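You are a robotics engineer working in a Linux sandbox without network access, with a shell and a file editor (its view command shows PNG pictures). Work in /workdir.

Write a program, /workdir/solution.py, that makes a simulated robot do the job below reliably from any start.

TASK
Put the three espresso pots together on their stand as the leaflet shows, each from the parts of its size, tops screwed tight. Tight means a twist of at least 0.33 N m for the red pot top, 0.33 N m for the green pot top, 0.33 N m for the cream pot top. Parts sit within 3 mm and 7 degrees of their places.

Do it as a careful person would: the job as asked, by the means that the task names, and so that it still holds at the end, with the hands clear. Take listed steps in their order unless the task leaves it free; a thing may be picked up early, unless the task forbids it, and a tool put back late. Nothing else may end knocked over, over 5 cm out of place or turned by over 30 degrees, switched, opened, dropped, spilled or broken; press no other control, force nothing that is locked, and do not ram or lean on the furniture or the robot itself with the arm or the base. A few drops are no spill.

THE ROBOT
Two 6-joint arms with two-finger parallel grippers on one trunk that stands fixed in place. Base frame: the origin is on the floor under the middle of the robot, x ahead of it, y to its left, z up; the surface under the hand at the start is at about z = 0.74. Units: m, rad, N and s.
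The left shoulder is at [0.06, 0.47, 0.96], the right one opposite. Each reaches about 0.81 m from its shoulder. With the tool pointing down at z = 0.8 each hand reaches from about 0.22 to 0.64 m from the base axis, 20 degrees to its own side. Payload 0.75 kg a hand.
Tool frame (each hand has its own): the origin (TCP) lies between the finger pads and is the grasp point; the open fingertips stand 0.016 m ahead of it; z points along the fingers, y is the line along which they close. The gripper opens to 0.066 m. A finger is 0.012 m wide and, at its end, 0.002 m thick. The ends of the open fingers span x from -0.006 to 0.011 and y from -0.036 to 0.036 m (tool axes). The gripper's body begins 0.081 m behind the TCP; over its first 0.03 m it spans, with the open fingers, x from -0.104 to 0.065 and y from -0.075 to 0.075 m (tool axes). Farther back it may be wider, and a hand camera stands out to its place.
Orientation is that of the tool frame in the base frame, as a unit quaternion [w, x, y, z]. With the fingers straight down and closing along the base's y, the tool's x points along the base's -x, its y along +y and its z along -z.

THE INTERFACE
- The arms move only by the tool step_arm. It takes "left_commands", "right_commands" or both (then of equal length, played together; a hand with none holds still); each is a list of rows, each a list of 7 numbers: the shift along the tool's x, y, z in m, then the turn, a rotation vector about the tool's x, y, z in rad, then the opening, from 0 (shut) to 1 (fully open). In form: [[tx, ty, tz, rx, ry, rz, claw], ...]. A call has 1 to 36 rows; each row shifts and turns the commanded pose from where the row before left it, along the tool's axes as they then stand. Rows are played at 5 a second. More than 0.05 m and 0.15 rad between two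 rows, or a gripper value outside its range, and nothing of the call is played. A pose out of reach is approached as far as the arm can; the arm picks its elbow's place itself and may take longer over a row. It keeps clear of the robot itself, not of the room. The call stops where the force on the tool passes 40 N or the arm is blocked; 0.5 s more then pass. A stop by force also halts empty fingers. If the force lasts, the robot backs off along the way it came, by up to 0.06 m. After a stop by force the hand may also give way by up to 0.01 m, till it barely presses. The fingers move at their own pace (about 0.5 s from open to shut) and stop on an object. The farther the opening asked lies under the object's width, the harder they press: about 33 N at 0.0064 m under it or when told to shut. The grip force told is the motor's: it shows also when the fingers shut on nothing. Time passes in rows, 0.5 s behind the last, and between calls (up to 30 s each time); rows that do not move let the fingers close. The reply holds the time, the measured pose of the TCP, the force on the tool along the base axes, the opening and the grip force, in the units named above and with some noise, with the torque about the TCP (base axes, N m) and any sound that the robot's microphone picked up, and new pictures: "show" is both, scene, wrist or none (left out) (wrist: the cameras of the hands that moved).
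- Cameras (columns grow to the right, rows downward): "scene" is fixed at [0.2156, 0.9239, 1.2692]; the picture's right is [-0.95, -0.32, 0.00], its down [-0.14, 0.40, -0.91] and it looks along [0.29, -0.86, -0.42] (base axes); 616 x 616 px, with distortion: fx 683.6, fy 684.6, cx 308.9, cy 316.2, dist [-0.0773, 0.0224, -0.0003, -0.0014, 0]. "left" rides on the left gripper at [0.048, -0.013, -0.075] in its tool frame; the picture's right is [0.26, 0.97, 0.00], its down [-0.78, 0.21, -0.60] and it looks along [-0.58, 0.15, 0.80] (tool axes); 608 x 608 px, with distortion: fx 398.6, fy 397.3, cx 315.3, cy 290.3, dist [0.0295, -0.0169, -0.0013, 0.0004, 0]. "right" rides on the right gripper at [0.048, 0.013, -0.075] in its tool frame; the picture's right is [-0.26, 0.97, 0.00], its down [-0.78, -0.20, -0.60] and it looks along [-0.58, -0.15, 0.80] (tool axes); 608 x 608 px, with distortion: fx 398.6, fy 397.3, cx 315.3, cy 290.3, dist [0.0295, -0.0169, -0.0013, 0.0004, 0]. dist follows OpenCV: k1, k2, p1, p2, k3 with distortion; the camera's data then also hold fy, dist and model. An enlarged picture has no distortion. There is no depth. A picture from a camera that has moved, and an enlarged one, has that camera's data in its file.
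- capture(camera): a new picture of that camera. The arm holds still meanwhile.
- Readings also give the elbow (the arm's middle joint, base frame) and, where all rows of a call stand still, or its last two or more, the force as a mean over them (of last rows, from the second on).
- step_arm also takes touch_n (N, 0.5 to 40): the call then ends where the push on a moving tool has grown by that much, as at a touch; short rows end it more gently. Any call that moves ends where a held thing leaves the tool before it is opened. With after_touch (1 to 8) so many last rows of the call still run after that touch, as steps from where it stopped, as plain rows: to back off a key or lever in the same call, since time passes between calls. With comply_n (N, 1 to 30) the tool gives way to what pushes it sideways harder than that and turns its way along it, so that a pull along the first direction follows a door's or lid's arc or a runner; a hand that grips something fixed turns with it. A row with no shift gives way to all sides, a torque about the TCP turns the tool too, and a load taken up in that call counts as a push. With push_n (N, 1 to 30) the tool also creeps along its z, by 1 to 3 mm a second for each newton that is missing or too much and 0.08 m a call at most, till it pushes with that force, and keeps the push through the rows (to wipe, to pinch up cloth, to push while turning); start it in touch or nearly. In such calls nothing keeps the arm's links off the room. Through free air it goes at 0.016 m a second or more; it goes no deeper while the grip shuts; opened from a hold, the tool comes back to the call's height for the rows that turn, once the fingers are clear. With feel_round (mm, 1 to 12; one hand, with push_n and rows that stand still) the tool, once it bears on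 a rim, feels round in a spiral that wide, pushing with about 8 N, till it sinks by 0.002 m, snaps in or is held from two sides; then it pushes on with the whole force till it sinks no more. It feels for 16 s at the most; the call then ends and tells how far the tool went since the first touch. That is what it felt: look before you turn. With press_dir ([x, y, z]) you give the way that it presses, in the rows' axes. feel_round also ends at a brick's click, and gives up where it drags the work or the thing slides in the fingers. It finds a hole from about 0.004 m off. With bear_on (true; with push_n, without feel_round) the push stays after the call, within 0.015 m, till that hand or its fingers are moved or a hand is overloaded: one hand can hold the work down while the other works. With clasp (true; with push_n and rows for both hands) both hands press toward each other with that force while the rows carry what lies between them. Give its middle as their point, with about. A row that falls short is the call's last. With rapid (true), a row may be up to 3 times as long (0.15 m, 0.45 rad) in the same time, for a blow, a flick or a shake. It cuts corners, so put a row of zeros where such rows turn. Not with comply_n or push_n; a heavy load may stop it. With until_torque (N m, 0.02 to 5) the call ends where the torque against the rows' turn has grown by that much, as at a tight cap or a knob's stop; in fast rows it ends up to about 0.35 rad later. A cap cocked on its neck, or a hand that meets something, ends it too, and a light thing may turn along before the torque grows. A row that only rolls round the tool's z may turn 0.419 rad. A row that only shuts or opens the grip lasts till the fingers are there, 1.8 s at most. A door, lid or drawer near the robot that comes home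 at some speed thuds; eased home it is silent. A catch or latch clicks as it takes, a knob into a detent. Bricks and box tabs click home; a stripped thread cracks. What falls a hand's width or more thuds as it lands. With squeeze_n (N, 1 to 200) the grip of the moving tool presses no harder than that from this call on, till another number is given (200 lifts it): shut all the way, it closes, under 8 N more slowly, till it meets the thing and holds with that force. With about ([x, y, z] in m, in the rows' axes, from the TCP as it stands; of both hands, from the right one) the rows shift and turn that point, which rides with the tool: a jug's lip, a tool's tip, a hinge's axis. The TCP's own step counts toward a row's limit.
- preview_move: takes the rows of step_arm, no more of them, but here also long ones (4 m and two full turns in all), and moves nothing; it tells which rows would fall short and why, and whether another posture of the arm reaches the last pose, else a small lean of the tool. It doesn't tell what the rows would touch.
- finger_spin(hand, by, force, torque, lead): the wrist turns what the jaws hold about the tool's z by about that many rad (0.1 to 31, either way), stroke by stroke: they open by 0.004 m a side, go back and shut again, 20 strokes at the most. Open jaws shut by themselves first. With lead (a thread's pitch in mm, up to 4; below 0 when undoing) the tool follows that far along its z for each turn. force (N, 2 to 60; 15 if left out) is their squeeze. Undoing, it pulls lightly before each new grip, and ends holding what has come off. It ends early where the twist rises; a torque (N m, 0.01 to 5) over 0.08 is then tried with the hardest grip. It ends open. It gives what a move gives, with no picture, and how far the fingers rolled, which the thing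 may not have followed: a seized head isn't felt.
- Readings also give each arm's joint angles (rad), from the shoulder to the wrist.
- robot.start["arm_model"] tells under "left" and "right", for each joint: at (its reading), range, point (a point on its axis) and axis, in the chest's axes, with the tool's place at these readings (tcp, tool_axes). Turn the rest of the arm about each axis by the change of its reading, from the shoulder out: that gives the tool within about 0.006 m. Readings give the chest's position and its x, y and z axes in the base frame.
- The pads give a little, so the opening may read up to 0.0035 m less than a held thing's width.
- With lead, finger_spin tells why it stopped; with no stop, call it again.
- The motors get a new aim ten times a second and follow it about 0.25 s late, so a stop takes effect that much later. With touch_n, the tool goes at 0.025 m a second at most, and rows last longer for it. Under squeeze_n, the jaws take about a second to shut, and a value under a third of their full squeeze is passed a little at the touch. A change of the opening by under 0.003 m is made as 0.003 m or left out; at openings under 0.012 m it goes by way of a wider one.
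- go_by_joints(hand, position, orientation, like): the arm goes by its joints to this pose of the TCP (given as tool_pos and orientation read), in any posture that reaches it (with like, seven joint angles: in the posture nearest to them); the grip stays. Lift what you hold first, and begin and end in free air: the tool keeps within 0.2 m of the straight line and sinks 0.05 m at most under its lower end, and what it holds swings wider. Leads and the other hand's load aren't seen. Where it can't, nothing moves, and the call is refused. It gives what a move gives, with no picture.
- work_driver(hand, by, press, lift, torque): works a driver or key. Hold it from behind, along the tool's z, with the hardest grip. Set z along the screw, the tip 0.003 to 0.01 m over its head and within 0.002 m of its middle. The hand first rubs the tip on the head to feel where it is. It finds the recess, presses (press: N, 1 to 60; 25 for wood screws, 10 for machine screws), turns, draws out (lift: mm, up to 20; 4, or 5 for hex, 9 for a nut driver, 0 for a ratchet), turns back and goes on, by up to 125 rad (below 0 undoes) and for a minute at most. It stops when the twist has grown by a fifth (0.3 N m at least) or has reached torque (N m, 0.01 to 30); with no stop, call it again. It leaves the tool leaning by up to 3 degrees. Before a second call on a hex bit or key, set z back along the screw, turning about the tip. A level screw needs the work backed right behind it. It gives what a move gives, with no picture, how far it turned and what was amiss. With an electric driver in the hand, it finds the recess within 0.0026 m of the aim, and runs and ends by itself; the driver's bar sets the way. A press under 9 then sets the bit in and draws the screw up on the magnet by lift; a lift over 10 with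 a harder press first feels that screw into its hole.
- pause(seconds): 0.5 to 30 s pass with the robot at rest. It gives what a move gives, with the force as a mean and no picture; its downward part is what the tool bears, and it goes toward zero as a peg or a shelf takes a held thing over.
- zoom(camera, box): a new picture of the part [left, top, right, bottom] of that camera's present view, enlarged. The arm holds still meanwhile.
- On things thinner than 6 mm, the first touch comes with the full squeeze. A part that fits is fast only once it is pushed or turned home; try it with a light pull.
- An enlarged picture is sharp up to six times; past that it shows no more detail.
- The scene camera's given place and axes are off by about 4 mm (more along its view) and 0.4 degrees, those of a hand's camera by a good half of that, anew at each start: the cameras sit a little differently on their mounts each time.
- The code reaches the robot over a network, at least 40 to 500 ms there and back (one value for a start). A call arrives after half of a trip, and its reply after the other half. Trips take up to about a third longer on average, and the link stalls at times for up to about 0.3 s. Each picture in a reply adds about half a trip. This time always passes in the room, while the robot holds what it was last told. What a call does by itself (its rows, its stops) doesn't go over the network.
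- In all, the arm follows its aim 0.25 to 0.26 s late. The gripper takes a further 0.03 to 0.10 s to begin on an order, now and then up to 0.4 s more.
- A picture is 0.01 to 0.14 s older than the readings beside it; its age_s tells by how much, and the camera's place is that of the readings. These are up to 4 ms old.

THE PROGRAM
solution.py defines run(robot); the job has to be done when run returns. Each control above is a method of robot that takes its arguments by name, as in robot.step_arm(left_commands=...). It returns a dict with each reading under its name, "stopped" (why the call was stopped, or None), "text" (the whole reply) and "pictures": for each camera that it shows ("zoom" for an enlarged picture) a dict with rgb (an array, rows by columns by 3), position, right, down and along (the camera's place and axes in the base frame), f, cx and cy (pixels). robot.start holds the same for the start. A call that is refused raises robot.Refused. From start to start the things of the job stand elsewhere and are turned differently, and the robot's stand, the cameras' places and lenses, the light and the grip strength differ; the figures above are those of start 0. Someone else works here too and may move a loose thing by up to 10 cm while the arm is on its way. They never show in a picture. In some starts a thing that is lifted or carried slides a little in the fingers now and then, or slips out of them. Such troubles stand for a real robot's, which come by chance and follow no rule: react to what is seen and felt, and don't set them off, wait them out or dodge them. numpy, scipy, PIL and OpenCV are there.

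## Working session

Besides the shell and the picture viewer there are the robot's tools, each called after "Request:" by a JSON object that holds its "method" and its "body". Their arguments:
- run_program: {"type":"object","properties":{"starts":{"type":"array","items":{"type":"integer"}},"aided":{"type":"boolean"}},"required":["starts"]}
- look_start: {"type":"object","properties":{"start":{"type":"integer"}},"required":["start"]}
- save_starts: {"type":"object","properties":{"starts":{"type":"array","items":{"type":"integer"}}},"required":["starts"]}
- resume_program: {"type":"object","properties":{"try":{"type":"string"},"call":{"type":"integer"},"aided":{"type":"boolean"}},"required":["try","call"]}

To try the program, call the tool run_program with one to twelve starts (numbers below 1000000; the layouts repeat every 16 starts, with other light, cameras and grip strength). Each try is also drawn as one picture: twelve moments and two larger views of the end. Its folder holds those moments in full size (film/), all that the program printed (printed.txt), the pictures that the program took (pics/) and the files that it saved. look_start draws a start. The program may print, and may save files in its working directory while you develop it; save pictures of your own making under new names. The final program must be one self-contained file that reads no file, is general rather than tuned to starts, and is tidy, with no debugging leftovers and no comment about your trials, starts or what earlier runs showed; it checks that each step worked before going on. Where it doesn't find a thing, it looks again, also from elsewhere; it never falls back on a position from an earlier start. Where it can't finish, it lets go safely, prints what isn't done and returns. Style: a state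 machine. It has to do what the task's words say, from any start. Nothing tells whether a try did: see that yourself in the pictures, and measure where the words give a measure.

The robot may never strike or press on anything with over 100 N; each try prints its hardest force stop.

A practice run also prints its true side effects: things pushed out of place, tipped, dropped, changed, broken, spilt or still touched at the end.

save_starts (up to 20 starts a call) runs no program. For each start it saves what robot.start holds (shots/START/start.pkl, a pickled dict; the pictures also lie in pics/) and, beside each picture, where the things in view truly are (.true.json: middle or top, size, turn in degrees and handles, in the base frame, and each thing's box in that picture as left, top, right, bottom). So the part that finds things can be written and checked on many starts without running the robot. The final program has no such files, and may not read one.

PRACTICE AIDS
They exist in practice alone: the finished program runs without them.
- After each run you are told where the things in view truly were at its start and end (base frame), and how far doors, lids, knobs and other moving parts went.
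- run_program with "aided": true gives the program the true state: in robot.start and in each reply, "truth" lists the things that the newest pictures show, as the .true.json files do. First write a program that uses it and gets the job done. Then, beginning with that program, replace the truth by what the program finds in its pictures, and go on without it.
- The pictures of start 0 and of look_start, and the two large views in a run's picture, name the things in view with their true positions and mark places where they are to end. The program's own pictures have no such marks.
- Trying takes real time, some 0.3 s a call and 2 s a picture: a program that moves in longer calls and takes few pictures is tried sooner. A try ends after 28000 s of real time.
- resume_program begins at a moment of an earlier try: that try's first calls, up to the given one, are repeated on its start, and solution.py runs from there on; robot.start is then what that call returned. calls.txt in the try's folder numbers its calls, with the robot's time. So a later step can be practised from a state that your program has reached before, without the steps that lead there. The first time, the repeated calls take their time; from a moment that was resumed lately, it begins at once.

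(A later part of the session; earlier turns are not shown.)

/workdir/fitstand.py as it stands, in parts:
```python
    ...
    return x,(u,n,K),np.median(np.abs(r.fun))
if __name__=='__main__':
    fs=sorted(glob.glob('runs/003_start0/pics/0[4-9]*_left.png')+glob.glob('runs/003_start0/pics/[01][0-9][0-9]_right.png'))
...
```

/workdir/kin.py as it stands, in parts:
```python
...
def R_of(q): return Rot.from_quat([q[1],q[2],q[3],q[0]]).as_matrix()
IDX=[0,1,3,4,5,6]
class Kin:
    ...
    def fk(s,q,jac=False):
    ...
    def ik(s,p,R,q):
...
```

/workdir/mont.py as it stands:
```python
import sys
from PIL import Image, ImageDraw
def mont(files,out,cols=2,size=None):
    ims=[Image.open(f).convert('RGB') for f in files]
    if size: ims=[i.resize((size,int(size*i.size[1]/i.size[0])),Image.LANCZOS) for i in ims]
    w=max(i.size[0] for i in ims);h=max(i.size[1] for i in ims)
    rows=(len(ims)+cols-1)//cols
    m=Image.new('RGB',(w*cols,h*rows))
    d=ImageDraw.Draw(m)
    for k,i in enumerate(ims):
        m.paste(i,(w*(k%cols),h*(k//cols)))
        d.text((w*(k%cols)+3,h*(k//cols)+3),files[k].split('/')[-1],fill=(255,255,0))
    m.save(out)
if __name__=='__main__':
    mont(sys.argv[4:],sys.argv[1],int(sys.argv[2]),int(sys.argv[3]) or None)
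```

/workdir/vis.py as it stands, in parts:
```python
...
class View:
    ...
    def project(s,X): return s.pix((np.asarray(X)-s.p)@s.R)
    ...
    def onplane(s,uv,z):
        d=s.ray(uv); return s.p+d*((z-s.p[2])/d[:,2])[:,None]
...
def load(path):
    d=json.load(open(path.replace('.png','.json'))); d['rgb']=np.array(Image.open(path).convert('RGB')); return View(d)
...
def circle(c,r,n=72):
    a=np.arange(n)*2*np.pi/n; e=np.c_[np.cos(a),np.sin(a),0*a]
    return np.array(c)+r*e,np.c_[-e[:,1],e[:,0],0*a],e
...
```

View /workdir/v/a.png

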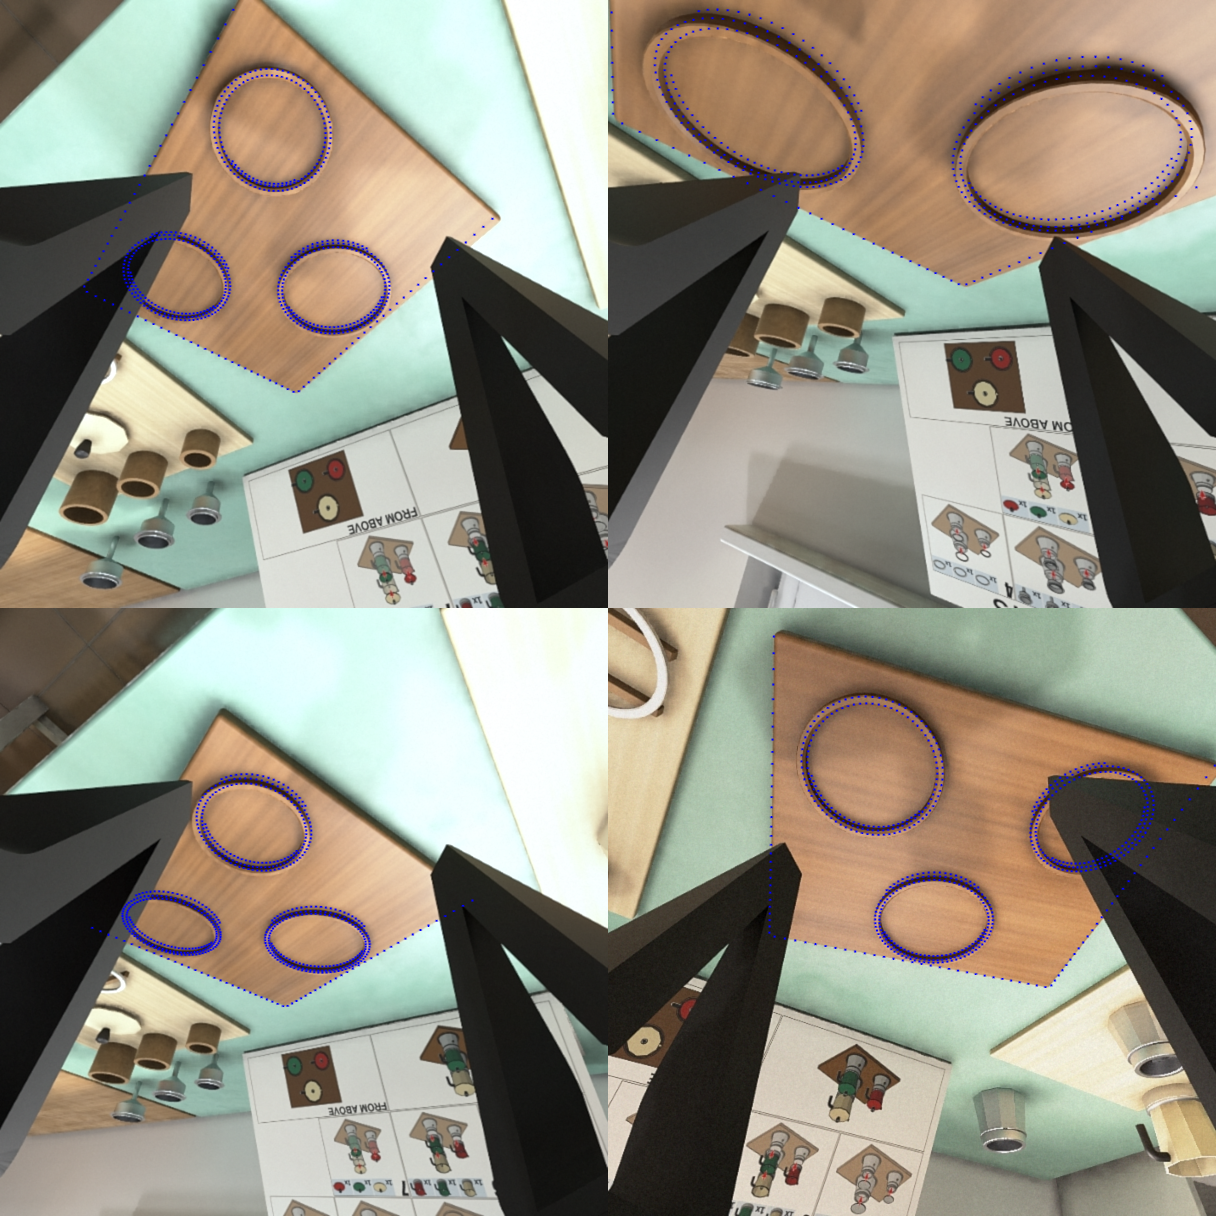

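```bash
cd /workdir; cat > devlib.py <<'EOF'
import json,time
def toolR(az,lean,roll=0.0):
    R0=np.diag([-1.,1,-1])
    return Rot.from_euler('z',az).as_matrix()@Rot.from_euler('y',-lean).as_matrix()@R0@Rot.from_euler('z',roll).as_matrix()
SH={'left':np.array([.06,.47]),'right':np.array([.06,-.47])}
class Dev:
    def __init__(s,robot):
        s.robot=robot;s.log=open('log.jsonl','w');s.r=robot.start;s.n=0
        s.cmd={h:[np.array(s.r[h+'_tool_pos']),R_of(s.r[h+'_orientation'])] for h in('left','right')}
        s.K={h:Kin(s.r['arm_model'][h]) for h in SH}; s.claw={h:1.0 for h in SH}
        s.rec('start',s.r)
    def rec(s,tag,r):
        d={k:v for k,v in r.items() if k not in('pictures','arm_model')}
        d['tag']=tag;d['n']=s.n; d['cmd']={h:[c[0].tolist(),c[1].tolist()] for h,c in s.cmd.items()}
        s.log.write(json.dumps(d,default=str)+'\n'); s.log.flush()
        if 'left_tool_pos' in r: s.r=r
        return r
    def call(s,name,tag=None,**kw):
        s.n+=1
        return s.rec(tag or name,getattr(s.robot,name)(**kw))
    def q(s,h): return np.array(s.r[h+'_joint angles'])[IDX]
    def move(s,h,p,R,step=0.03,tag='move',hold=0,**kw):
        p0,R0=s.cmd[h]; p=np.array(p,float)
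        w=Rot.from_matrix(R0.T@R).as_rotvec()
        n=max(1,int(np.ceil(max(np.linalg.norm(p-p0)/step,np.linalg.norm(w)/0.12))))
        rows=[];Rc=R0
        for i in range(n):
            rows.append([*(Rc.T@(p-p0)/n),*(w/n),s.claw[h]]); Rc=Rc@Rot.from_rotvec(w/n).as_matrix()
        rows+=[[0,0,0,0,0,0,s.claw[h]]]*hold
        rows=[[float(x) for x in r] for r in rows]
        s.cmd[h]=[p,R]
        r=s.call('step_arm',tag,**{h+'_commands':rows},**kw)
        if r['stopped']:print('stopped',s.n,r['stopped'])
        return r
    def gbj(s,h,p,R):
        x=Rot.from_matrix(R).as_quat(); s.cmd[h]=[np.array(p,float),R]
        return s.call('go_by_joints',hand=h,position=[float(v) for v in p],orientation=[float(x[i]) for i in(3,0,1,2)],like=s.r[h+'_joint angles'])
    def zoom_at(s,cam,X,rad,pic=None):
        if cam=='scene': v=View(s.robot.start['pictures']['scene'] if pic is None else pic)
        else: v=View(pic)
        u=v.project(np.array(X));h=max(51,rad*v.f[0]/((np.array(X)-v.p)@v.R[:,2]));h=min(h,300)
        u=np.clip(u,h,v.w-h)
        return s.call('zoom',camera=cam,box=[int(u[0]-h),int(u[1]-h),int(u[0]-h)+int(2*h),int(u[1]-h)+int(2*h)])
EOF
cat > exp.py <<'EOF'
def run(robot):
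    d=Dev(robot)
    T={t['name']:t for t in robot.start['truth']}
    for n,t in T.items():
        d.zoom_at('scene',t['centre'],max(t['size'])*.65); print(d.n,'scene',n)
    sc=View(robot.start['pictures']['scene'])
    tops={'cream':sc.onplane([122,500],.752)[0],'green':sc.onplane([238,486],.752)[0],'red':sc.onplane([327,540],.752)[0]}
    for n,c in tops.items():
        d.zoom_at('scene',c+[0,0,.035],.07); print(d.n,'scene',n,c)
        T[n+' top']={'centre':c+[0,0,.04],'size':[.11]}
    for h,P in (('left',[(.35,.3,.95,0),(.6,.3,.95,.3)]),('right',[(.45,-.05,.9,.3),(.4,-.45,.9,0)])):
        for x,y,z,lean in P:
            az=np.arctan2(y-SH[h][1],x-SH[h][0])
            r=d.gbj(h,[x,y,z],toolR(az,lean))
            q0=d.K[h].ik(*d.cmd[h],d.q(h))
            for k in [0,1,2,3,4,5,4,3,2,1,0,-1,-2,-3,-4,-5,-4,-3,-2,-1,0]:
                d.move(h,*d.K[h].fk(q0+k*np.array([.004,.012,.012,.004,.008,.004])),tag='stair '+h,hold=2)
        d.move(h,[.35,np.sign(SH[h][1])*.35,1.0],toolR(0,0))
    for h in('left','right'):
        for n,t in T.items():
            c=np.array(t['centre'])
            if n=='pot stand' or (c[1]>0)!=(h=='left'): continue
            az=np.arctan2(*(c[:2]-SH[h])[::-1]);dist=np.linalg.norm(c[:2]-SH[h])
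            for lean,back in((0.0 if dist<.6 else .3,.09),):
                R=toolR(az,lean); along=R@np.array([-.58,0,.8])
                p=c-back*along-R@[0,0,.0]+[0,0,.03]
                d.move(h,p+[0,0,.03],R);d.move(h,p,R)
                r=d.call('capture',camera=h);print(d.n,h,n)
                d.zoom_at(h,c,max(t['size'])*.62+.012,r['pictures'][h])
        d.move(h,[.4,np.sign(SH[h][1])*.3,1.0],toolR(0,0))
    for R in(toolR(0,0),toolR(-1.57,0)):
        d.move('left',[.4,.3,1.0],R)
        for c in(1,.5,0):
            d.claw['left']=c;d.move('left',*d.cmd['left'],hold=4)
            d.zoom_at('scene',np.array(d.r['left_tool_pos'])+[0,0,.03],.06);print(d.n,'fingers',c,d.r['left_opening'])
            d.call('capture',camera='left')
        d.zoom_at('scene',np.array(d.r['left_tool_pos'])+[0,0,.1],.15)
EOF
cat kin.py vis.py devlib.py exp.py > solution.py
```

```text
(no output)
```

Request:
{"method": "run_program", "body": {"starts": [0], "aided": true}}

```text
start 0: the program ran to its end; ended at 217 s after 205 calls; force stops 0; side effects: none; picture: runs/004_start0/film.png
truly, at the start (base frame, m): pot stand middle [0.471, -0.042, 0.749], turned -71.0 degrees; small pot boiler middle [0.518, 0.223, 0.773], turned -152.0 degrees; small coffee basket middle [0.712, -0.334, 0.763], turned -54.0 degrees; small gasket middle [0.459, -0.348, 0.757], turned -91.0 degrees; small filter disc middle [0.377, -0.434, 0.757], turned -91.0 degrees; red pot lid middle [0.564, -0.542, 0.756], turned -92.0 degrees; medium pot boiler middle [0.761, 0.249, 0.769], turned 99.0 degrees; medium coffee basket middle [0.712, -0.418, 0.767], turned 77.0 degrees; medium gasket middle [0.457, -0.436, 0.757], turned -91.0 degrees; medium filter disc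 middle [0.38, -0.258, 0.757], turned -91.0 degrees; green pot lid middle [0.414, -0.554, 0.756], turned 140.0 degrees; large pot boiler middle [0.358, 0.27, 0.781], turned -4.0 degrees; large coffee basket middle [0.755, -0.571, 0.771], turned 111.0 degrees; large gasket middle [0.46, -0.26, 0.757], turned -91.0 degrees; large filter disc middle [0.379, -0.346, 0.757], turned -91.0 degrees; cream pot lid middle [0.541, -0.349, 0.764], turned -91.0 degrees
truly, at the end (base frame, m): pot stand middle [0.471, -0.042, 0.749], turned -71.0 degrees; small pot boiler middle [0.518, 0.223, 0.773], turned -152.0 degrees; small coffee basket middle [0.712, -0.334, 0.763], turned -54.0 degrees; small gasket middle [0.459, -0.348, 0.757], turned -91.0 degrees; small filter disc middle [0.377, -0.434, 0.757], turned -91.0 degrees; red pot lid middle [0.564, -0.542, 0.756], turned -92.0 degrees; medium pot boiler middle [0.761, 0.249, 0.769], turned 99.0 degrees; medium coffee basket middle [0.712, -0.418, 0.767], turned 77.0 degrees; medium gasket middle [0.457, -0.436, 0.757], turned -91.0 degrees; medium filter disc middle [0.38, -0.258, 0.757], turned -91.0 degrees; green pot lid middle [0.414, -0.554, 0.756], turned 140.0 degrees; large pot boiler middle [0.358, 0.27, 0.781], turned -4.0 degrees; large coffee basket middle [0.755, -0.571, 0.771], turned 111.0 degrees; large gasket middle [0.46, -0.26, 0.757], turned -91.0 degrees; large filter disc middle [0.379, -0.346, 0.757], turned -91.0 degrees; cream pot lid middle [0.541, -0.349, 0.764], turned -91.0 degrees
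1 scene pot stand
2 scene small pot boiler
3 scene small coffee basket
4 scene small gasket
5 scene small filter disc
6 scene red pot lid
7 scene medium pot boiler
8 scene medium coffee basket
9 scene medium gasket
10 scene medium filter disc
11 scene green pot lid
12 scene large pot boiler
13 scene large coffee basket
14 scene large gasket
15 scene large filter disc
16 scene cream pot lid
17 scene cream [0.6169 0.4092 0.752 ]
18 scene green [0.5014 0.3421 0.752 ]
19 scene red [0.3753 0.3937 0.752 ]
112 left small pot boiler
116 left medium pot boiler
120 left large pot boiler
124 left cream top
128 left green top
132 left red top
137 right small coffee basket
141 right small gasket
145 right small filter disc
149 right red pot lid
153 right medium coffee basket
157 right medium gasket
161 right medium filter disc
165 right green pot lid
169 right large coffee basket
173 right large gasket
177 right large filter disc
181 right cream pot lid
186 fingers 1 0.0659
189 fingers 0.5 0.0331
192 fingers 0 0.0
197 fingers 1 0.0659
200 fingers 0.5 0.0331
203 fingers 0 0.0
```

```bash
cd /workdir; P=runs/004_start0/pics; ls $P/*.png | tr '\n' ' ' | sed "s#$P/##g"; python3 mont.py v/a.png 3 420 $P/00[1267]_zoom.png $P/01[1-59]_zoom.png;python3 mont.py v/b.png 3 420 $P/113_zoom.png $P/121_zoom.png $P/125_zoom.png $P/129_zoom.png $P/154_zoom.png $P/158_zoom.png $P/162_zoom.png $P/166_zoom.png $P/170_zoom.png
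python3 - <<'EOF'
import json,pickle
from kin import *
s=pickle.load(open('shots/0/start.pkl','rb'))
L=[json.loads(l) for l in open('runs/004_start0/log.jsonl')]
print([r['text'] for r in L if r['tag']=='go_by_joints'][0][-400:])
k=0
for r in L:
    if not r['tag'].startswith('stair'):continue
    h=r['tag'][6:];K=Kin(s['arm_model'][h]);c=r['cmd'][h]
    q=np.array(r[h+'_joint angles'])[IDX]
    p,R,J=K.fk(q,True)
    qc=K.ik(np.array(c[0]),np.array(c[1]),q)
    F=np.array(r[h+'_mean force'])
    if k%21==0:print(h,q);q0=q
    if k%21 in(0,2,3,4,5,6,7,8,9,11,13,15,17,19,20):
      print(k%21,'q',((q-q0)*1e3).round(0),'qc-q',((qc-q)*1e3).round(0),'tau',(J[:3].T@F).round(1)[:3],(J[3:].T@r[h+'_wrist_torque']).round(2)[3:])
    k+=1
EOF
```

```text
000_left.png 000_right.png 000_scene.png 001_zoom.png 002_zoom.png 003_zoom.png 004_zoom.png 005_zoom.png 006_zoom.png 007_zoom.png 008_zoom.png 009_zoom.png 010_zoom.png 011_zoom.png 012_zoom.png 013_zoom.png 014_zoom.png 015_zoom.png 016_zoom.png 017_zoom.png 018_zoom.png 019_zoom.png 134_left.png 136_zoom.png 139_left.png 140_zoom.png 144_left.png 145_zoom.png 148_left.png 149_zoom.png 153_left.png 154_zoom.png 157_left.png 158_zoom.png 163_right.png 164_zoom.png 167_right.png 168_zoom.png 172_right.png 173_zoom.png 176_right.png 177_zoom.png 180_right.png 181_zoom.png 185_right.png 186_zoom.png 189_right.png 190_zoom.png 193_right.png 195_zoom.png 198_right.png 199_zoom.png 202_right.png 203_zoom.png 207_right.png 208_zoom.png 211_right.png 212_zoom.png 217_zoom.png 218_left.png 220_zoom.png 221_left.png 223_zoom.png 224_left.png 225_zoom.png 229_zoom.png 230_left.png 232_zoom.png 233_left.png 235_zoom.png 236_left.png 237_zoom.png l_pos: [0.4397, -0.3578, 0.9799]
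right_orientation: [-0.004, 0.0, 1.0, -0.001]
right_force: [-0.4, -0.6, -0.8]
right_wrist_torque: [0.0, -0.09, -0.02]
right_opening: 0.0659
right_grasp_force: 0.1
right_joint angles: [0.288, 0.155, 0.0, 1.644, 0.0, 1.353, 0.286]
right_elbow: [0.1609, -0.4399, 1.2469]
chest position: [-0.0, 0.0, 0.9601]
chest axes: [[1.0, 0.0, 0.0], [0.0, 1.0, 0.0], [0.0, 0.0, 1.0]]
left [0.532 0.024 1.957 0.    1.196 0.005]
0 q [0. 0. 0. 0. 0. 0.] qc-q [ -2. -31.  -1.  -0.  -3.  -6.] tau [ 0.3 -0.2 -4. ] [0.06 0.36 0.03]
2 q [ 4. -1. 22.  3. 12.  4.] qc-q [ 2. -6.  1.  5.  1. -2.] tau [-0.1 -0.6 -1.7] [-0.02 -0.41 -0.02]
3 q [ 9.  2. 36.  9. 17.  5.] qc-q [ 1.  3. -1.  3.  4.  1.] tau [-0.2 -1.1 -1.1] [-0.08 -0.15 -0.  ]
4 q [13. 18. 43. 12. 27.  5.] qc-q [ 1. -1.  4.  4.  2.  5.] tau [-0.2 -1.  -0.9] [-0.12 -0.33 -0.07]
5 q [14. 30. 57. 19. 33. 12.] qc-q [ 4. -1.  2.  1.  4.  2.] tau [-0.1 -1.  -1. ] [-0.07 -0.33  0.02]
6 q [14. 30. 57. 19. 33. 12.] qc-q [  0. -13. -10.  -3.  -4.  -2.] tau [0.2 0.3 1. ] [0.11 0.2  0.02]
7 q [ 7. 30. 47. 14. 22.  4.] qc-q [  3. -25. -12.  -2.  -1.   2.] tau [0.1 1.4 1.1] [0.07 0.02 0.03]
8 q [ 4. 27. 34. 10. 19.  0.] qc-q [  2. -34. -11.  -2.  -6.   2.] tau [-0.   1.7  1.1] [ 0.06  0.34 -0.02]
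9 q [ 0. 18. 22.  5. 12.  0.] qc-q [  2. -37. -11.  -1.  -7.  -2.] tau [0.3 1.7 0.8] [0.11 0.39 0.07]
11 q [ -3. -12.  -4.  -3.  -6. -12.] qc-q [ -3. -31.  -9.  -1.  -5.   2.] tau [0.1 1.5 0.3] [0.08 0.37 0.01]
13 q [ -8. -31. -25. -10. -25. -12.] qc-q [ -6. -36. -12.  -2.  -2.  -6.] tau [0.2 1.9 1. ] [0.12 0.38 0.06]
15 q [-17. -57. -49. -23. -37. -19.] qc-q [ -5. -34. -12.   3.  -6.  -7.] tau [-0.1  1.8  0.9] [ 0.06  0.39 -0.01]
17 q [-14. -57. -35. -12. -35. -19.] qc-q [  0. -10.  -2.  -0.   8.   1.] tau [-0. -1. -2.] [-0.09 -0.09 -0.05]
19 q [ -5. -41. -18.  -9. -11. -12.] qc-q [-1. -2.  5.  5.  0.  2.] tau [-0.1 -1.2 -1.2] [-0.12 -0.25 -0.07]
20 q [ -1. -27.  -4.  -2.  -6.  -5.] qc-q [-1. -4.  3.  2.  3. -1.] tau [-0.1 -1.  -1. ] [ 0.   -0.4   0.02]
left [0.307 0.567 1.159 0.    1.14  0.002]
0 q [0. 0. 0. 0. 0. 0.] qc-q [ -2.  -6. -10.  -0.  -8.  -3.] tau [0.2 1.2 4.4] [0.01 0.16 0.06]
2 q [ 2. 21. 21.  9.  1.  0.] qc-q [ 4. -3. -7. -1.  7.  5.] tau [-0.5 -1.8 -1.3] [-0.09 -0.25 -0.04]
3 q [ 5. 35. 30. 14.  7.  0.] qc-q [ 5. -5. -4. -2.  9.  9.] tau [-0.4 -1.8 -1.3] [-0.11 -0.28 -0.06]
4 q [12. 51. 33. 14. 24.  7.] qc-q [ 2. -9.  5.  2.  0.  6.] tau [-0.3 -0.6  0.6] [-0.01 -0.29 -0.01]
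5 q [14. 61. 51. 19. 29. 15.] qc-q [ 4. -7. -1.  1.  3.  2.] tau [-0.4 -1.9 -1.4] [-0.1  -0.25 -0.07]
6 q [14. 61. 40. 19. 31. 15.] qc-q [  0. -19.  -2.  -3.  -7.  -2.] tau [-0.   1.9  4.4] [ 0.07 -0.23  0.02]
7 q [14. 61. 37. 10. 21. 15.] qc-q [ -4. -31. -11.   2.  -5.  -6.] tau [0.3 1.6 2.4] [0.11 0.22 0.04]
8 q [ 7. 61. 28. 10. 10. 10.] qc-q [ -1. -43. -14.  -2.  -2.  -5.] tau [0.2 2.6 1.7] [0.02 0.15 0.01]
9 q [ 5. 61.  7.  0.  7. 10.] qc-q [ -3. -55.  -5.   4.  -7.  -9.] tau [0.2 3.2 1.6] [-0.04  0.08  0.02]
11 q [ -5.  30.  -7.   0. -16.  -7.] qc-q [ -1. -48. -15.  -4.   0.   0.] tau [ 0.2  1.9 -0.4] [0.1  0.4  0.07]
13 q [-12.   7. -30.  -9. -28. -14.] qc-q [ -2. -49. -16.  -3.  -4.  -1.] tau [0.4 2.8 1. ] [0.   0.27 0.03]
15 q [-21. -19. -52. -19. -44. -19.] qc-q [ -1. -47. -18.  -1.  -4.  -4.] tau [0.3 3.5 1.9] [0.09 0.03 0.05]
17 q [-17. -22. -37. -14. -39. -18.] qc-q [  3. -20.  -9.   2.   7.   3.] tau [-0.1 -0.8 -2.7] [-0.02 -0.27 -0.04]
19 q [ -9. -17. -11.  -3. -25. -11.] qc-q [  3.  -1. -11.  -1.   9.   4.] tau [-0.1 -2.1 -1.6] [ 0.03 -0.13 -0.01]
20 q [ -7.  -7.   2.   2. -19. -11.] qc-q [  5.   1. -12.  -2.  11.   8.] tau [-0.1 -1.8 -1.3] [-0.08 -0.37 -0.04]
right [0.819 0.63  1.22  0.003 1.012 0.   ]
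0 q [0. 0. 0. 0. 0. 0.] qc-q [  3.  -2. -17.  -3.  -0.  -1.] tau [-0.3  0.6  3.8] [-0.01  0.25  0.01]
2 q [10. 31.  7.  0. 14.  7.] qc-q [ 1. -9.  0.  5.  2.  0.] tau [-0.3 -1.5 -0.5] [-0.12 -0.35 -0.07]
3 q [10. 40. 21. 13. 19.  7.] qc-q [ 5. -6. -2. -4.  5.  4.] tau [-0.4 -2.  -1.3] [-0.04 -0.08 -0.01]
4 q [15. 54. 28. 14. 32. 10.] qc-q [ 4. -8.  3. -1. -0.  5.] tau [-0.4 -1.9 -0.9] [ 0.09 -0.08  0.02]
5 q [19. 68. 35. 18. 40. 12.] qc-q [  4. -10.   8.  -1.  -0.   7.] tau [-0.  -1.8 -1. ] [-0.11 -0.2  -0.09]
6 q [19. 68. 35. 11. 37. 16.] qc-q [  0. -22.  -4.   2.  -5.  -1.] tau [-0.1  0.4  1.4] [-0.04  0.   -0.01]
7 q [17. 68. 21. 13. 30. 16.] qc-q [ -2. -34.  -2.  -4.  -6.  -5.] tau [0.2 1.2 1. ] [0.06 0.37 0.03]
8 q [15. 68. 17.  4. 23.  9.] qc-q [ -4. -46. -10.   1.  -7.  -2.] tau [0.6 2.6 1. ] [0.09 0.27 0.07]
9 q [ 8. 58. 10.  4.  7.  3.] qc-q [ -1. -48. -15.  -3.   1.   0.] tau [0.2 2.4 0. ] [0.09 0.35 0.04]
11 q [ 1. 31. -9. -8. -7. -2.] qc-q [ -2. -45. -20.   1.  -1.  -3.] tau [0.4 3.  0.9] [-0.03  0.32  0.01]
13 q [ -7.   9. -37. -15. -17.  -7.] qc-q [ -2. -47. -16.   0.  -7.  -6.] tau [0.3 2.7 0.7] [0.08 0.36 0.09]
15 q [-14.  -7. -70. -22. -35. -23.] qc-q [ -3. -55.  -7.  -1.  -5.   2.] tau [-0.  3.  1.] [-0.03  0.37 -0.01]
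17 q [-13. -10. -59. -15. -24. -21.] qc-q [  4. -28.   6.   0.  -0.   8.] tau [-0.1 -0.7 -2.5] [-0.08 -0.31 -0.03]
19 q [ -6. -10. -26.  -3. -12. -16.] qc-q [ 5. -4. -3. -4.  4. 11.] tau [-0.3 -1.8 -1.5] [ 0.05 -0.31  0.02]
20 q [ -2.   2. -19.  -1.   4. -12.] qc-q [ 5. -4.  2. -2. -4. 11.] tau [-0.4 -1.8 -1.2] [-0.13 -0.17 -0.1 ]
right [ 0.061  0.112  2.033 -0.002  1.028  0.   ]
0 q [0. 0. 0. 0. 0. 0.] qc-q [ -2. -31.  -2.   2.   2.  -1.] tau [ 0.1  0.7 -2.2] [ 0.08 -0.26  0.02]
2 q [ 2.  0. 21.  5. 14.  5.] qc-q [ 4. -7.  1.  5.  4.  2.] tau [-0.2 -0.6 -1.3] [-0.07 -0.26 -0.05]
3 q [ 5.  3. 37. 11. 21.  9.] qc-q [ 5.  2. -3.  3.  5.  2.] tau [-0.1 -1.1 -0.9] [-0.08 -0.37 -0.06]
4 q [ 9. 14. 51. 14. 31. 10.] qc-q [ 5.  3. -5.  4.  3.  5.] tau [-0.1 -0.8 -0.3] [-0.11 -0.34 -0.06]
5 q [14. 29. 58. 18. 42. 14.] qc-q [ 4. -0.  0.  4.  0.  5.] tau [-0.2 -0.8 -0.4] [-0.04 -0.33 -0.02]
6 q [14. 29. 54. 18. 40. 12.] qc-q [ -0. -12.  -8.   0.  -6.   3.] tau [0.2 0.6 2.1] [0.05 0.08 0.03]
7 q [11. 29. 42. 14. 35. 12.] qc-q [ -1. -24.  -8.   0.  -9.  -1.] tau [0.3 1.4 1.4] [0.12 0.14 0.08]
8 q [ 2. 24. 33. 12. 28.  5.] qc-q [  4. -31. -11.  -2. -10.   2.] tau [0.1 1.8 0.6] [0.04 0.35 0.03]
9 q [ 0.  8. 20.  5. 14.  0.] qc-q [  2. -27. -10.   1.  -4.   3.] tau [0.2 1.6 0. ] [0.08 0.34 0.01]
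11 q [ -5. -11.  -7.  -1.   2.  -5.] qc-q [ -1. -32.  -7.  -1.  -8.   0.] tau [-0.1  1.9  0.4] [0.08 0.36 0.07]
13 q [-12. -37. -26.  -8. -12. -10.] qc-q [ -2. -30. -12.  -2. -10.  -3.] tau [0.3 1.9 0.8] [0.13 0.23 0.08]
15 q [-19. -56. -49. -17. -33. -19.] qc-q [ -3. -35. -13.  -1.  -5.  -2.] tau [0.2 1.9 0.8] [0.08 0.35 0.02]
17 q [-17. -56. -36.  -8. -19. -14.] qc-q [  3. -11.  -2.  -2.  -3.   1.] tau [-0.3 -0.8 -2.2] [-0.06  0.22 -0.05]
19 q [ -5. -47. -10.  -7.  -9.   2.] qc-q [-1.  4. -4.  5.  3. -7.] tau [-0.3 -1.3 -1.2] [-0.06 -0.09 -0.03]
20 q [ -3. -35.   0.   2.   2.   0.] qc-q [ 1.  4. -2.  0.  0. -1.] tau [-0.1 -1.  -0.8] [-0.01 -0.36 -0.02]Traceback (most recent call last):
  File "/workdir/mont.py", line 15, in <module>
    mont(sys.argv[4:],sys.argv[1],int(sys.argv[2]),int(sys.argv[3]) or None)
    ~~~~^^^^^^^^^^^^^^^^^^^^^^^^^^^^^^^^^^^^^^^^^^^^^^^^^^^^^^^^^^^^^^^^^^^^
  File "/workdir/mont.py", line 4, in mont
    ims=[Image.open(f).convert('RGB') for f in files]
         ~~~~~~~~~~^^^
    fp = builtins.open(filename, "rb")
FileNotFoundError: [Errno 2] No such file or directory: 'runs/004_start0/pics/113_zoom.png'
```

View /workdir/v/a.png

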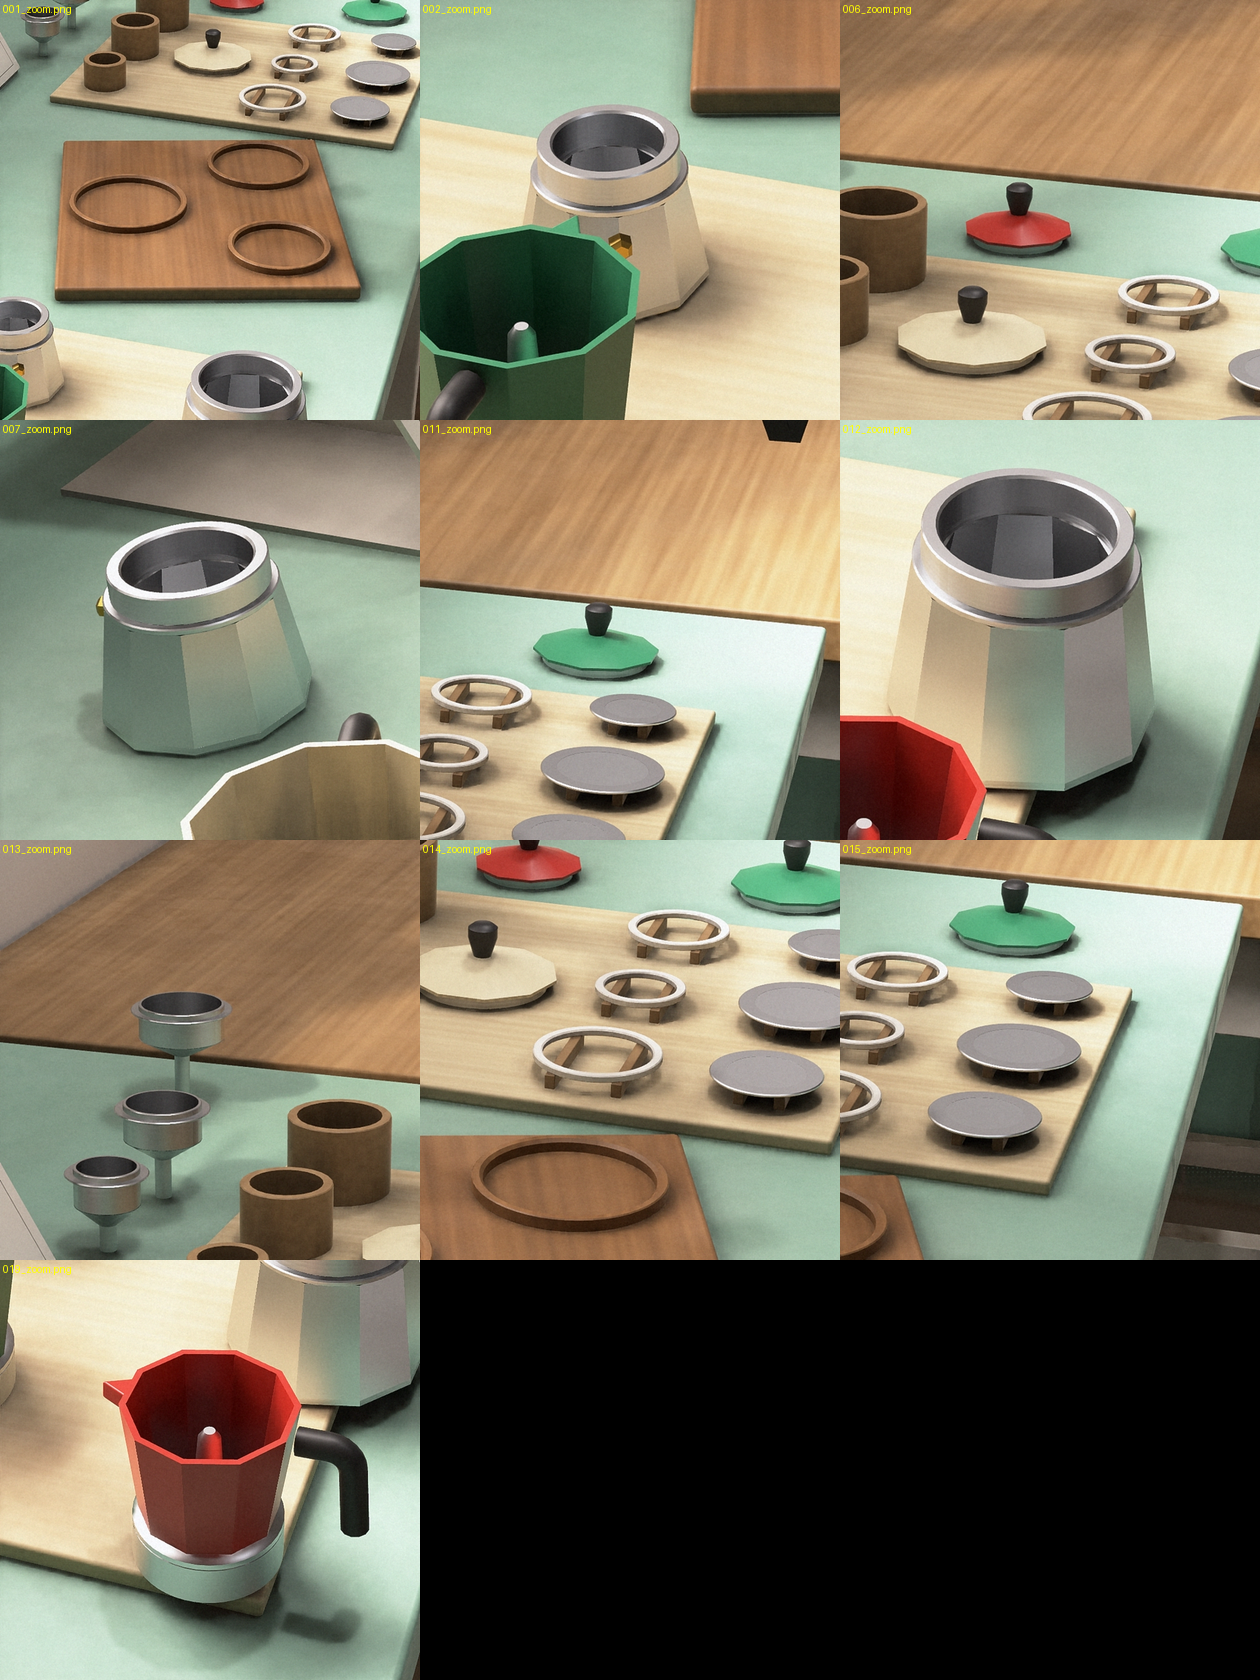

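View /workdir/v/b.png

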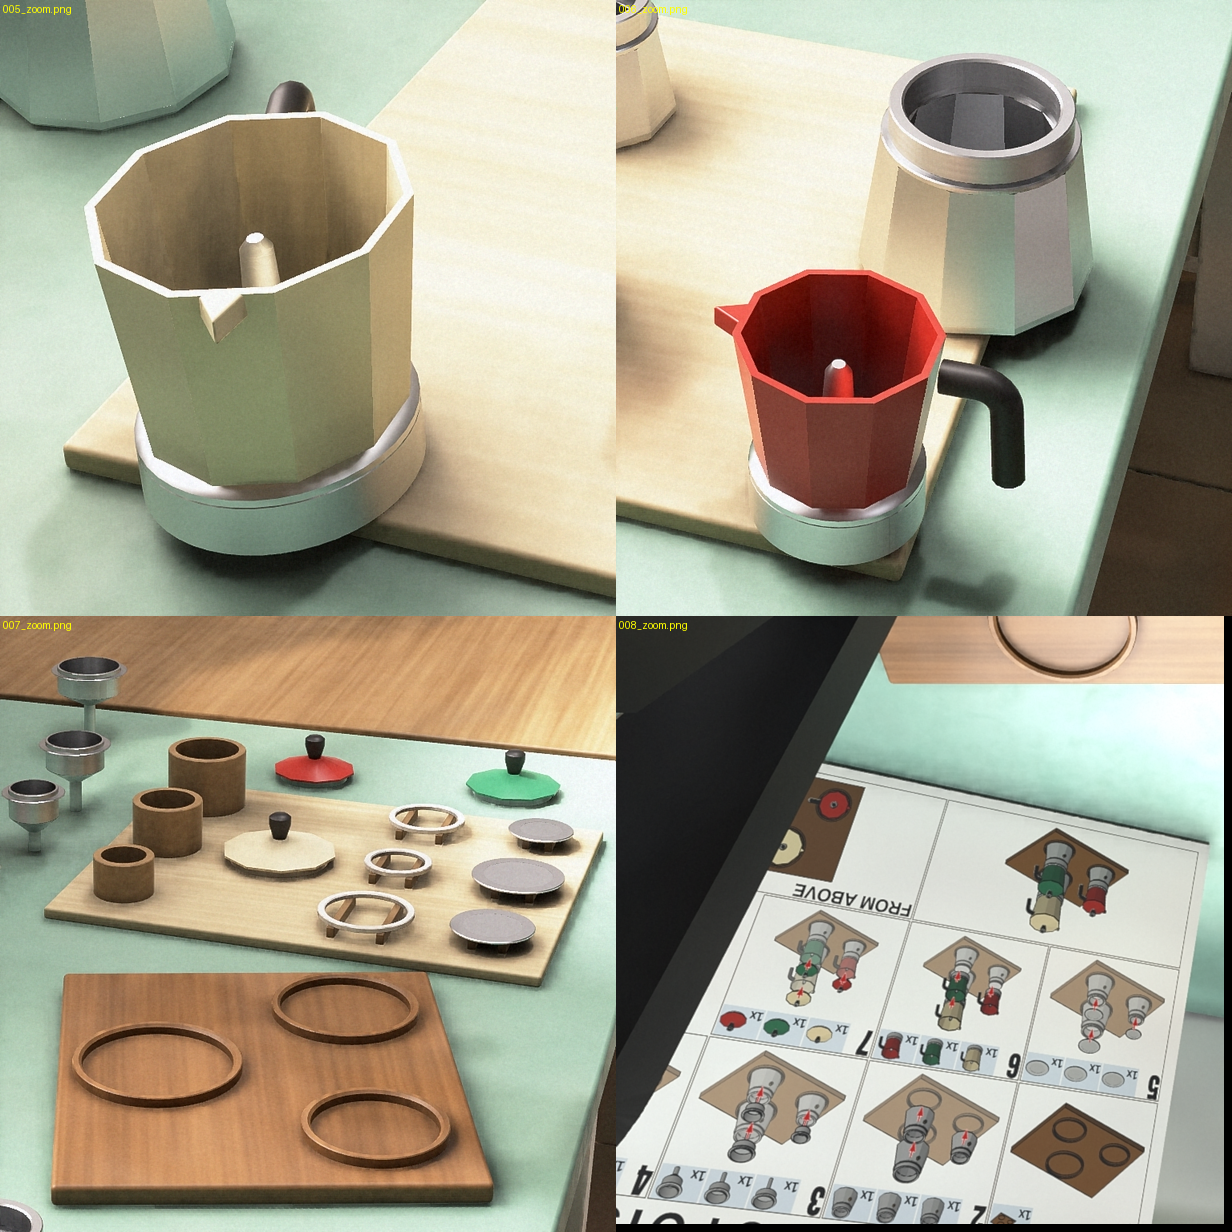

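```bash
cd /workdir; P=runs/004_start0/pics; python3 mont.py v/b.png 3 420 $P/136_zoom.png $P/145_zoom.png $P/149_zoom.png $P/158_zoom.png $P/181_zoom.png $P/186_zoom.png $P/190_zoom.png $P/195_zoom.png $P/199_zoom.png;  python3 mont.py v/a.png 3 420 $P/217_zoom.png $P/223_zoom.png $P/225_zoom.png $P/229_zoom.png $P/235_zoom.png $P/237_zoom.png $P/218_left.png $P/221_left.png $P/224_left.png
```

```text
(no output)
```

View /workdir/v/b.png

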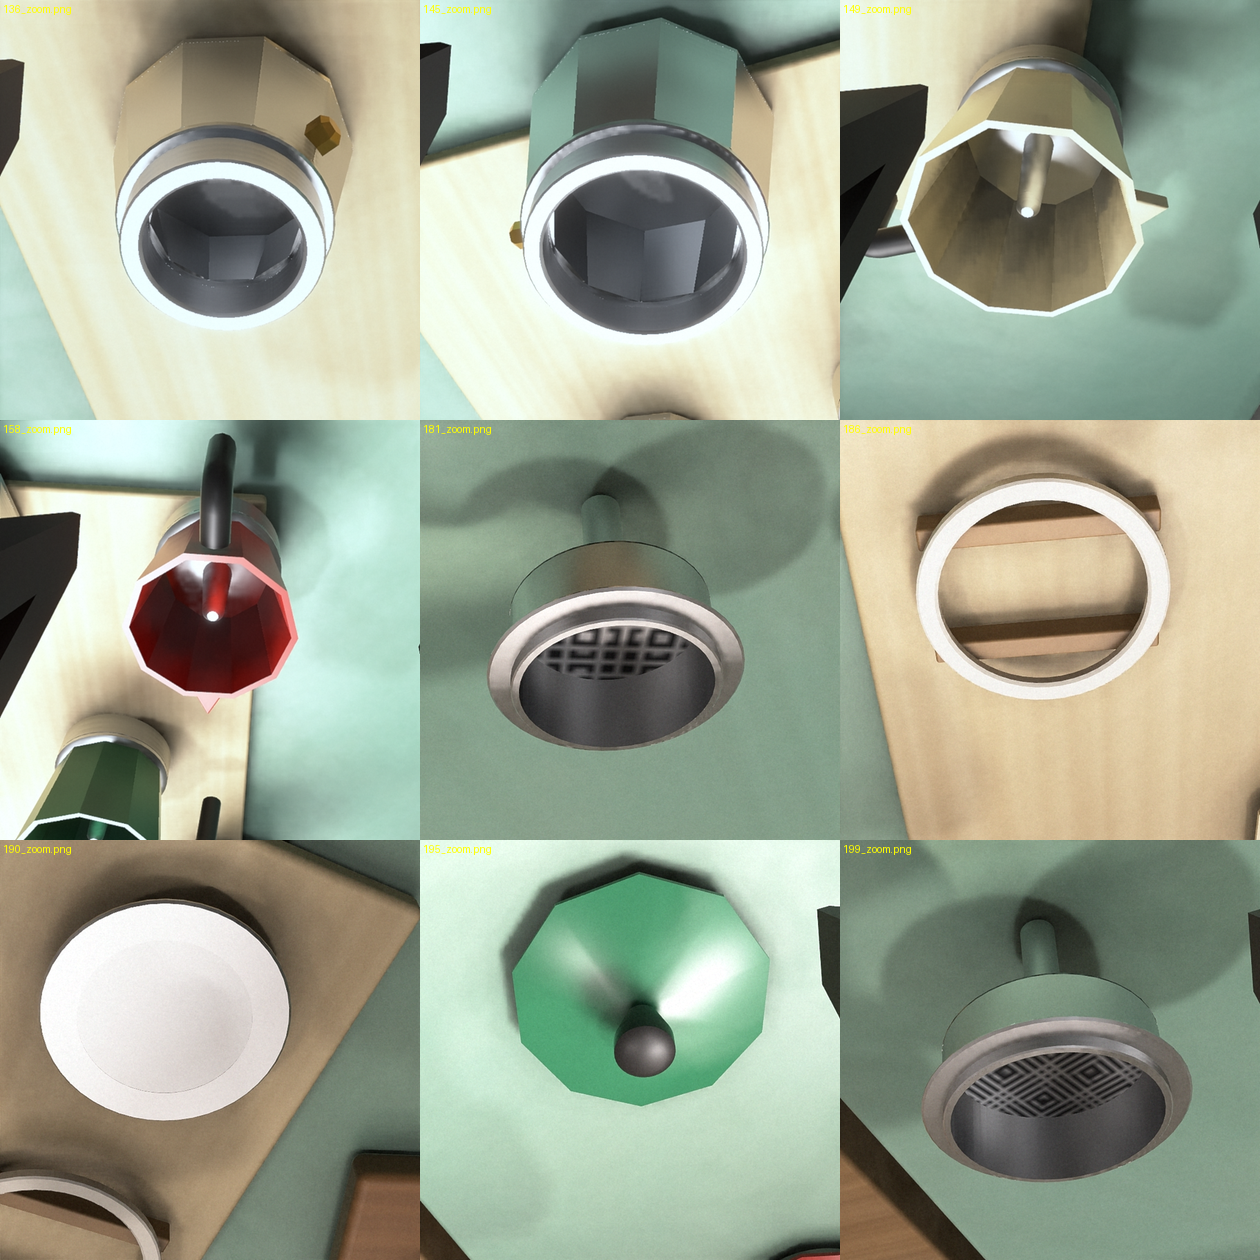

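View /workdir/v/a.png

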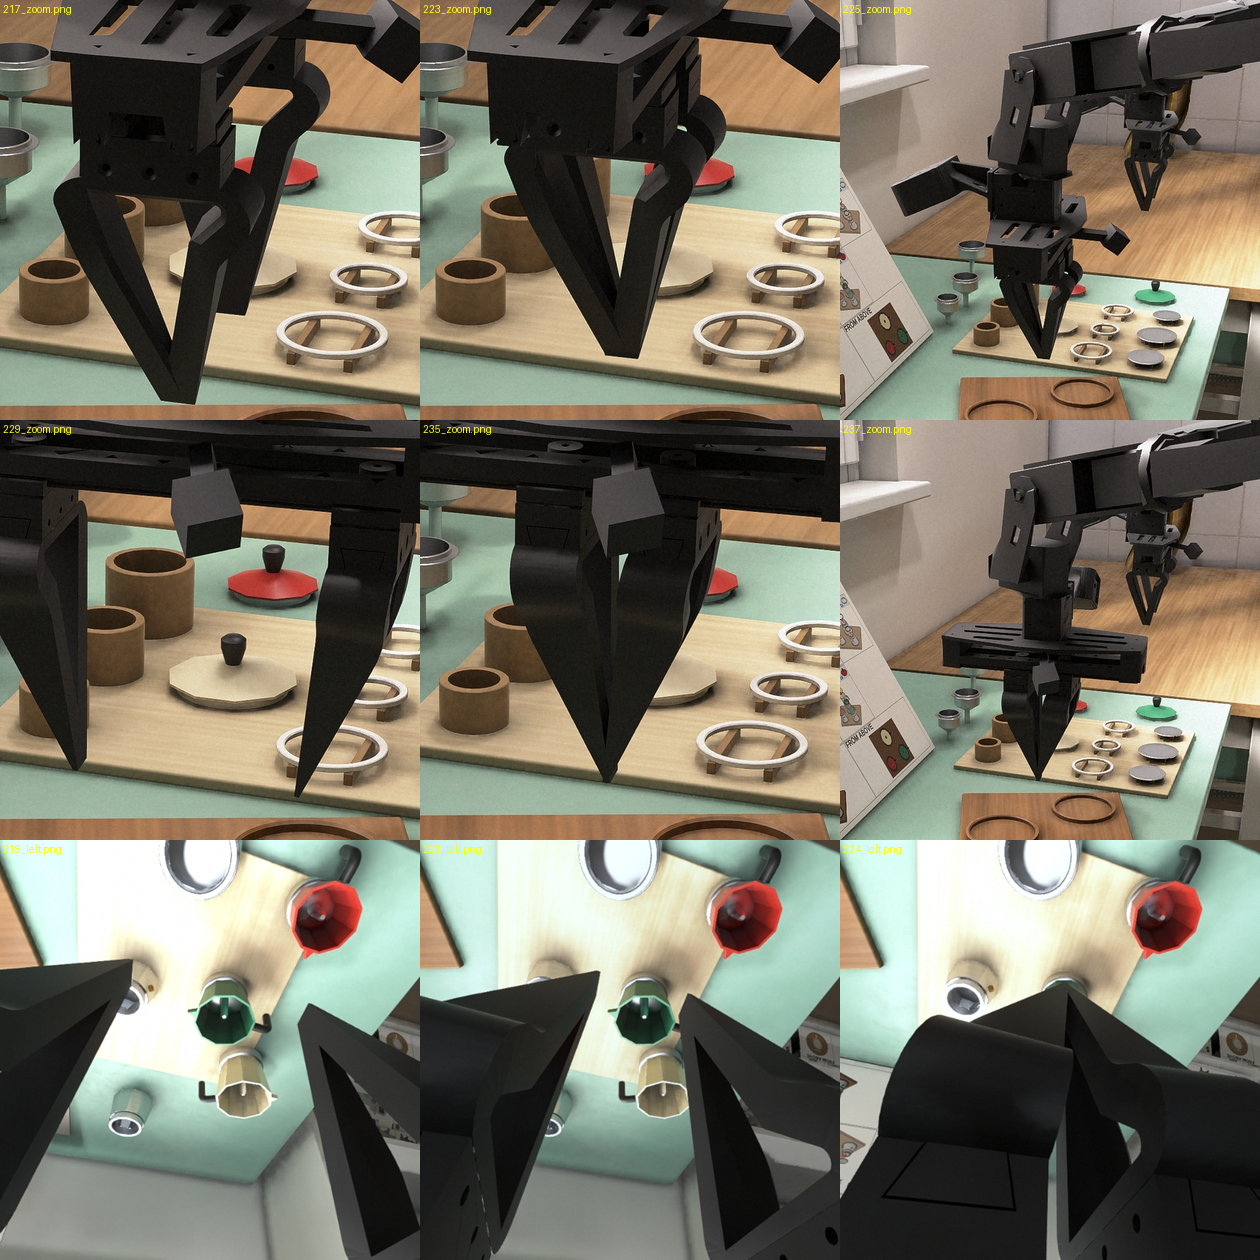

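```bash
cd /workdir; cat > side.py <<'EOF'
from vis import *
def side(v,c,half=.05,z0=-.015,z1=.085,res=.0001*1.6,grid=True):
    c=np.array(c);d=c-v.p;d[2]=0;d/=np.linalg.norm(d);r=np.array([d[1],-d[0],0])
    a=np.arange(-half,half,res);z=np.arange(z1,z0,-res);A,Z=np.meshgrid(a,z)
    uv=v.project(c+A[...,None]*r+Z[...,None]*np.array([0,0,1.])).astype(np.float32)
    im=cv2.remap(v.rgb,uv[...,0],uv[...,1],cv2.INTER_CUBIC)
    for k in range(-100,200,10):
        x=int((k*.001+half)/res);y=int((z1-k*.001)/res)
        for kk in range(-100,200,10):
            yy=int((z1-kk*.001)/res); cv2.circle(im,(x,yy),1,(255,0,255),-1)
        cv2.putText(im,str(k),(x-8,12),0,.35,(255,0,0));cv2.putText(im,str(k),(0,y+4),0,.35,(255,0,0))
    return im
if __name__=='__main__':
    P='runs/004_start0/pics/%03d_zoom.png'
    o=np.array([0,0,0])
    ims=[side(load(P%12),[.358,.27,.748]),side(load(P%13),[.755,-.571,.74]),side(load(P%19),[.3753,.3937,.752],z0=-.005,z1=.095),side(load(P%11),[.414,-.554,.74])]
    Image.fromarray(np.vstack([np.hstack(ims[:2]),np.hstack(ims[2:4])])).save('v/a.png')
EOF
python3 side.py
```

```text
(no output)
```

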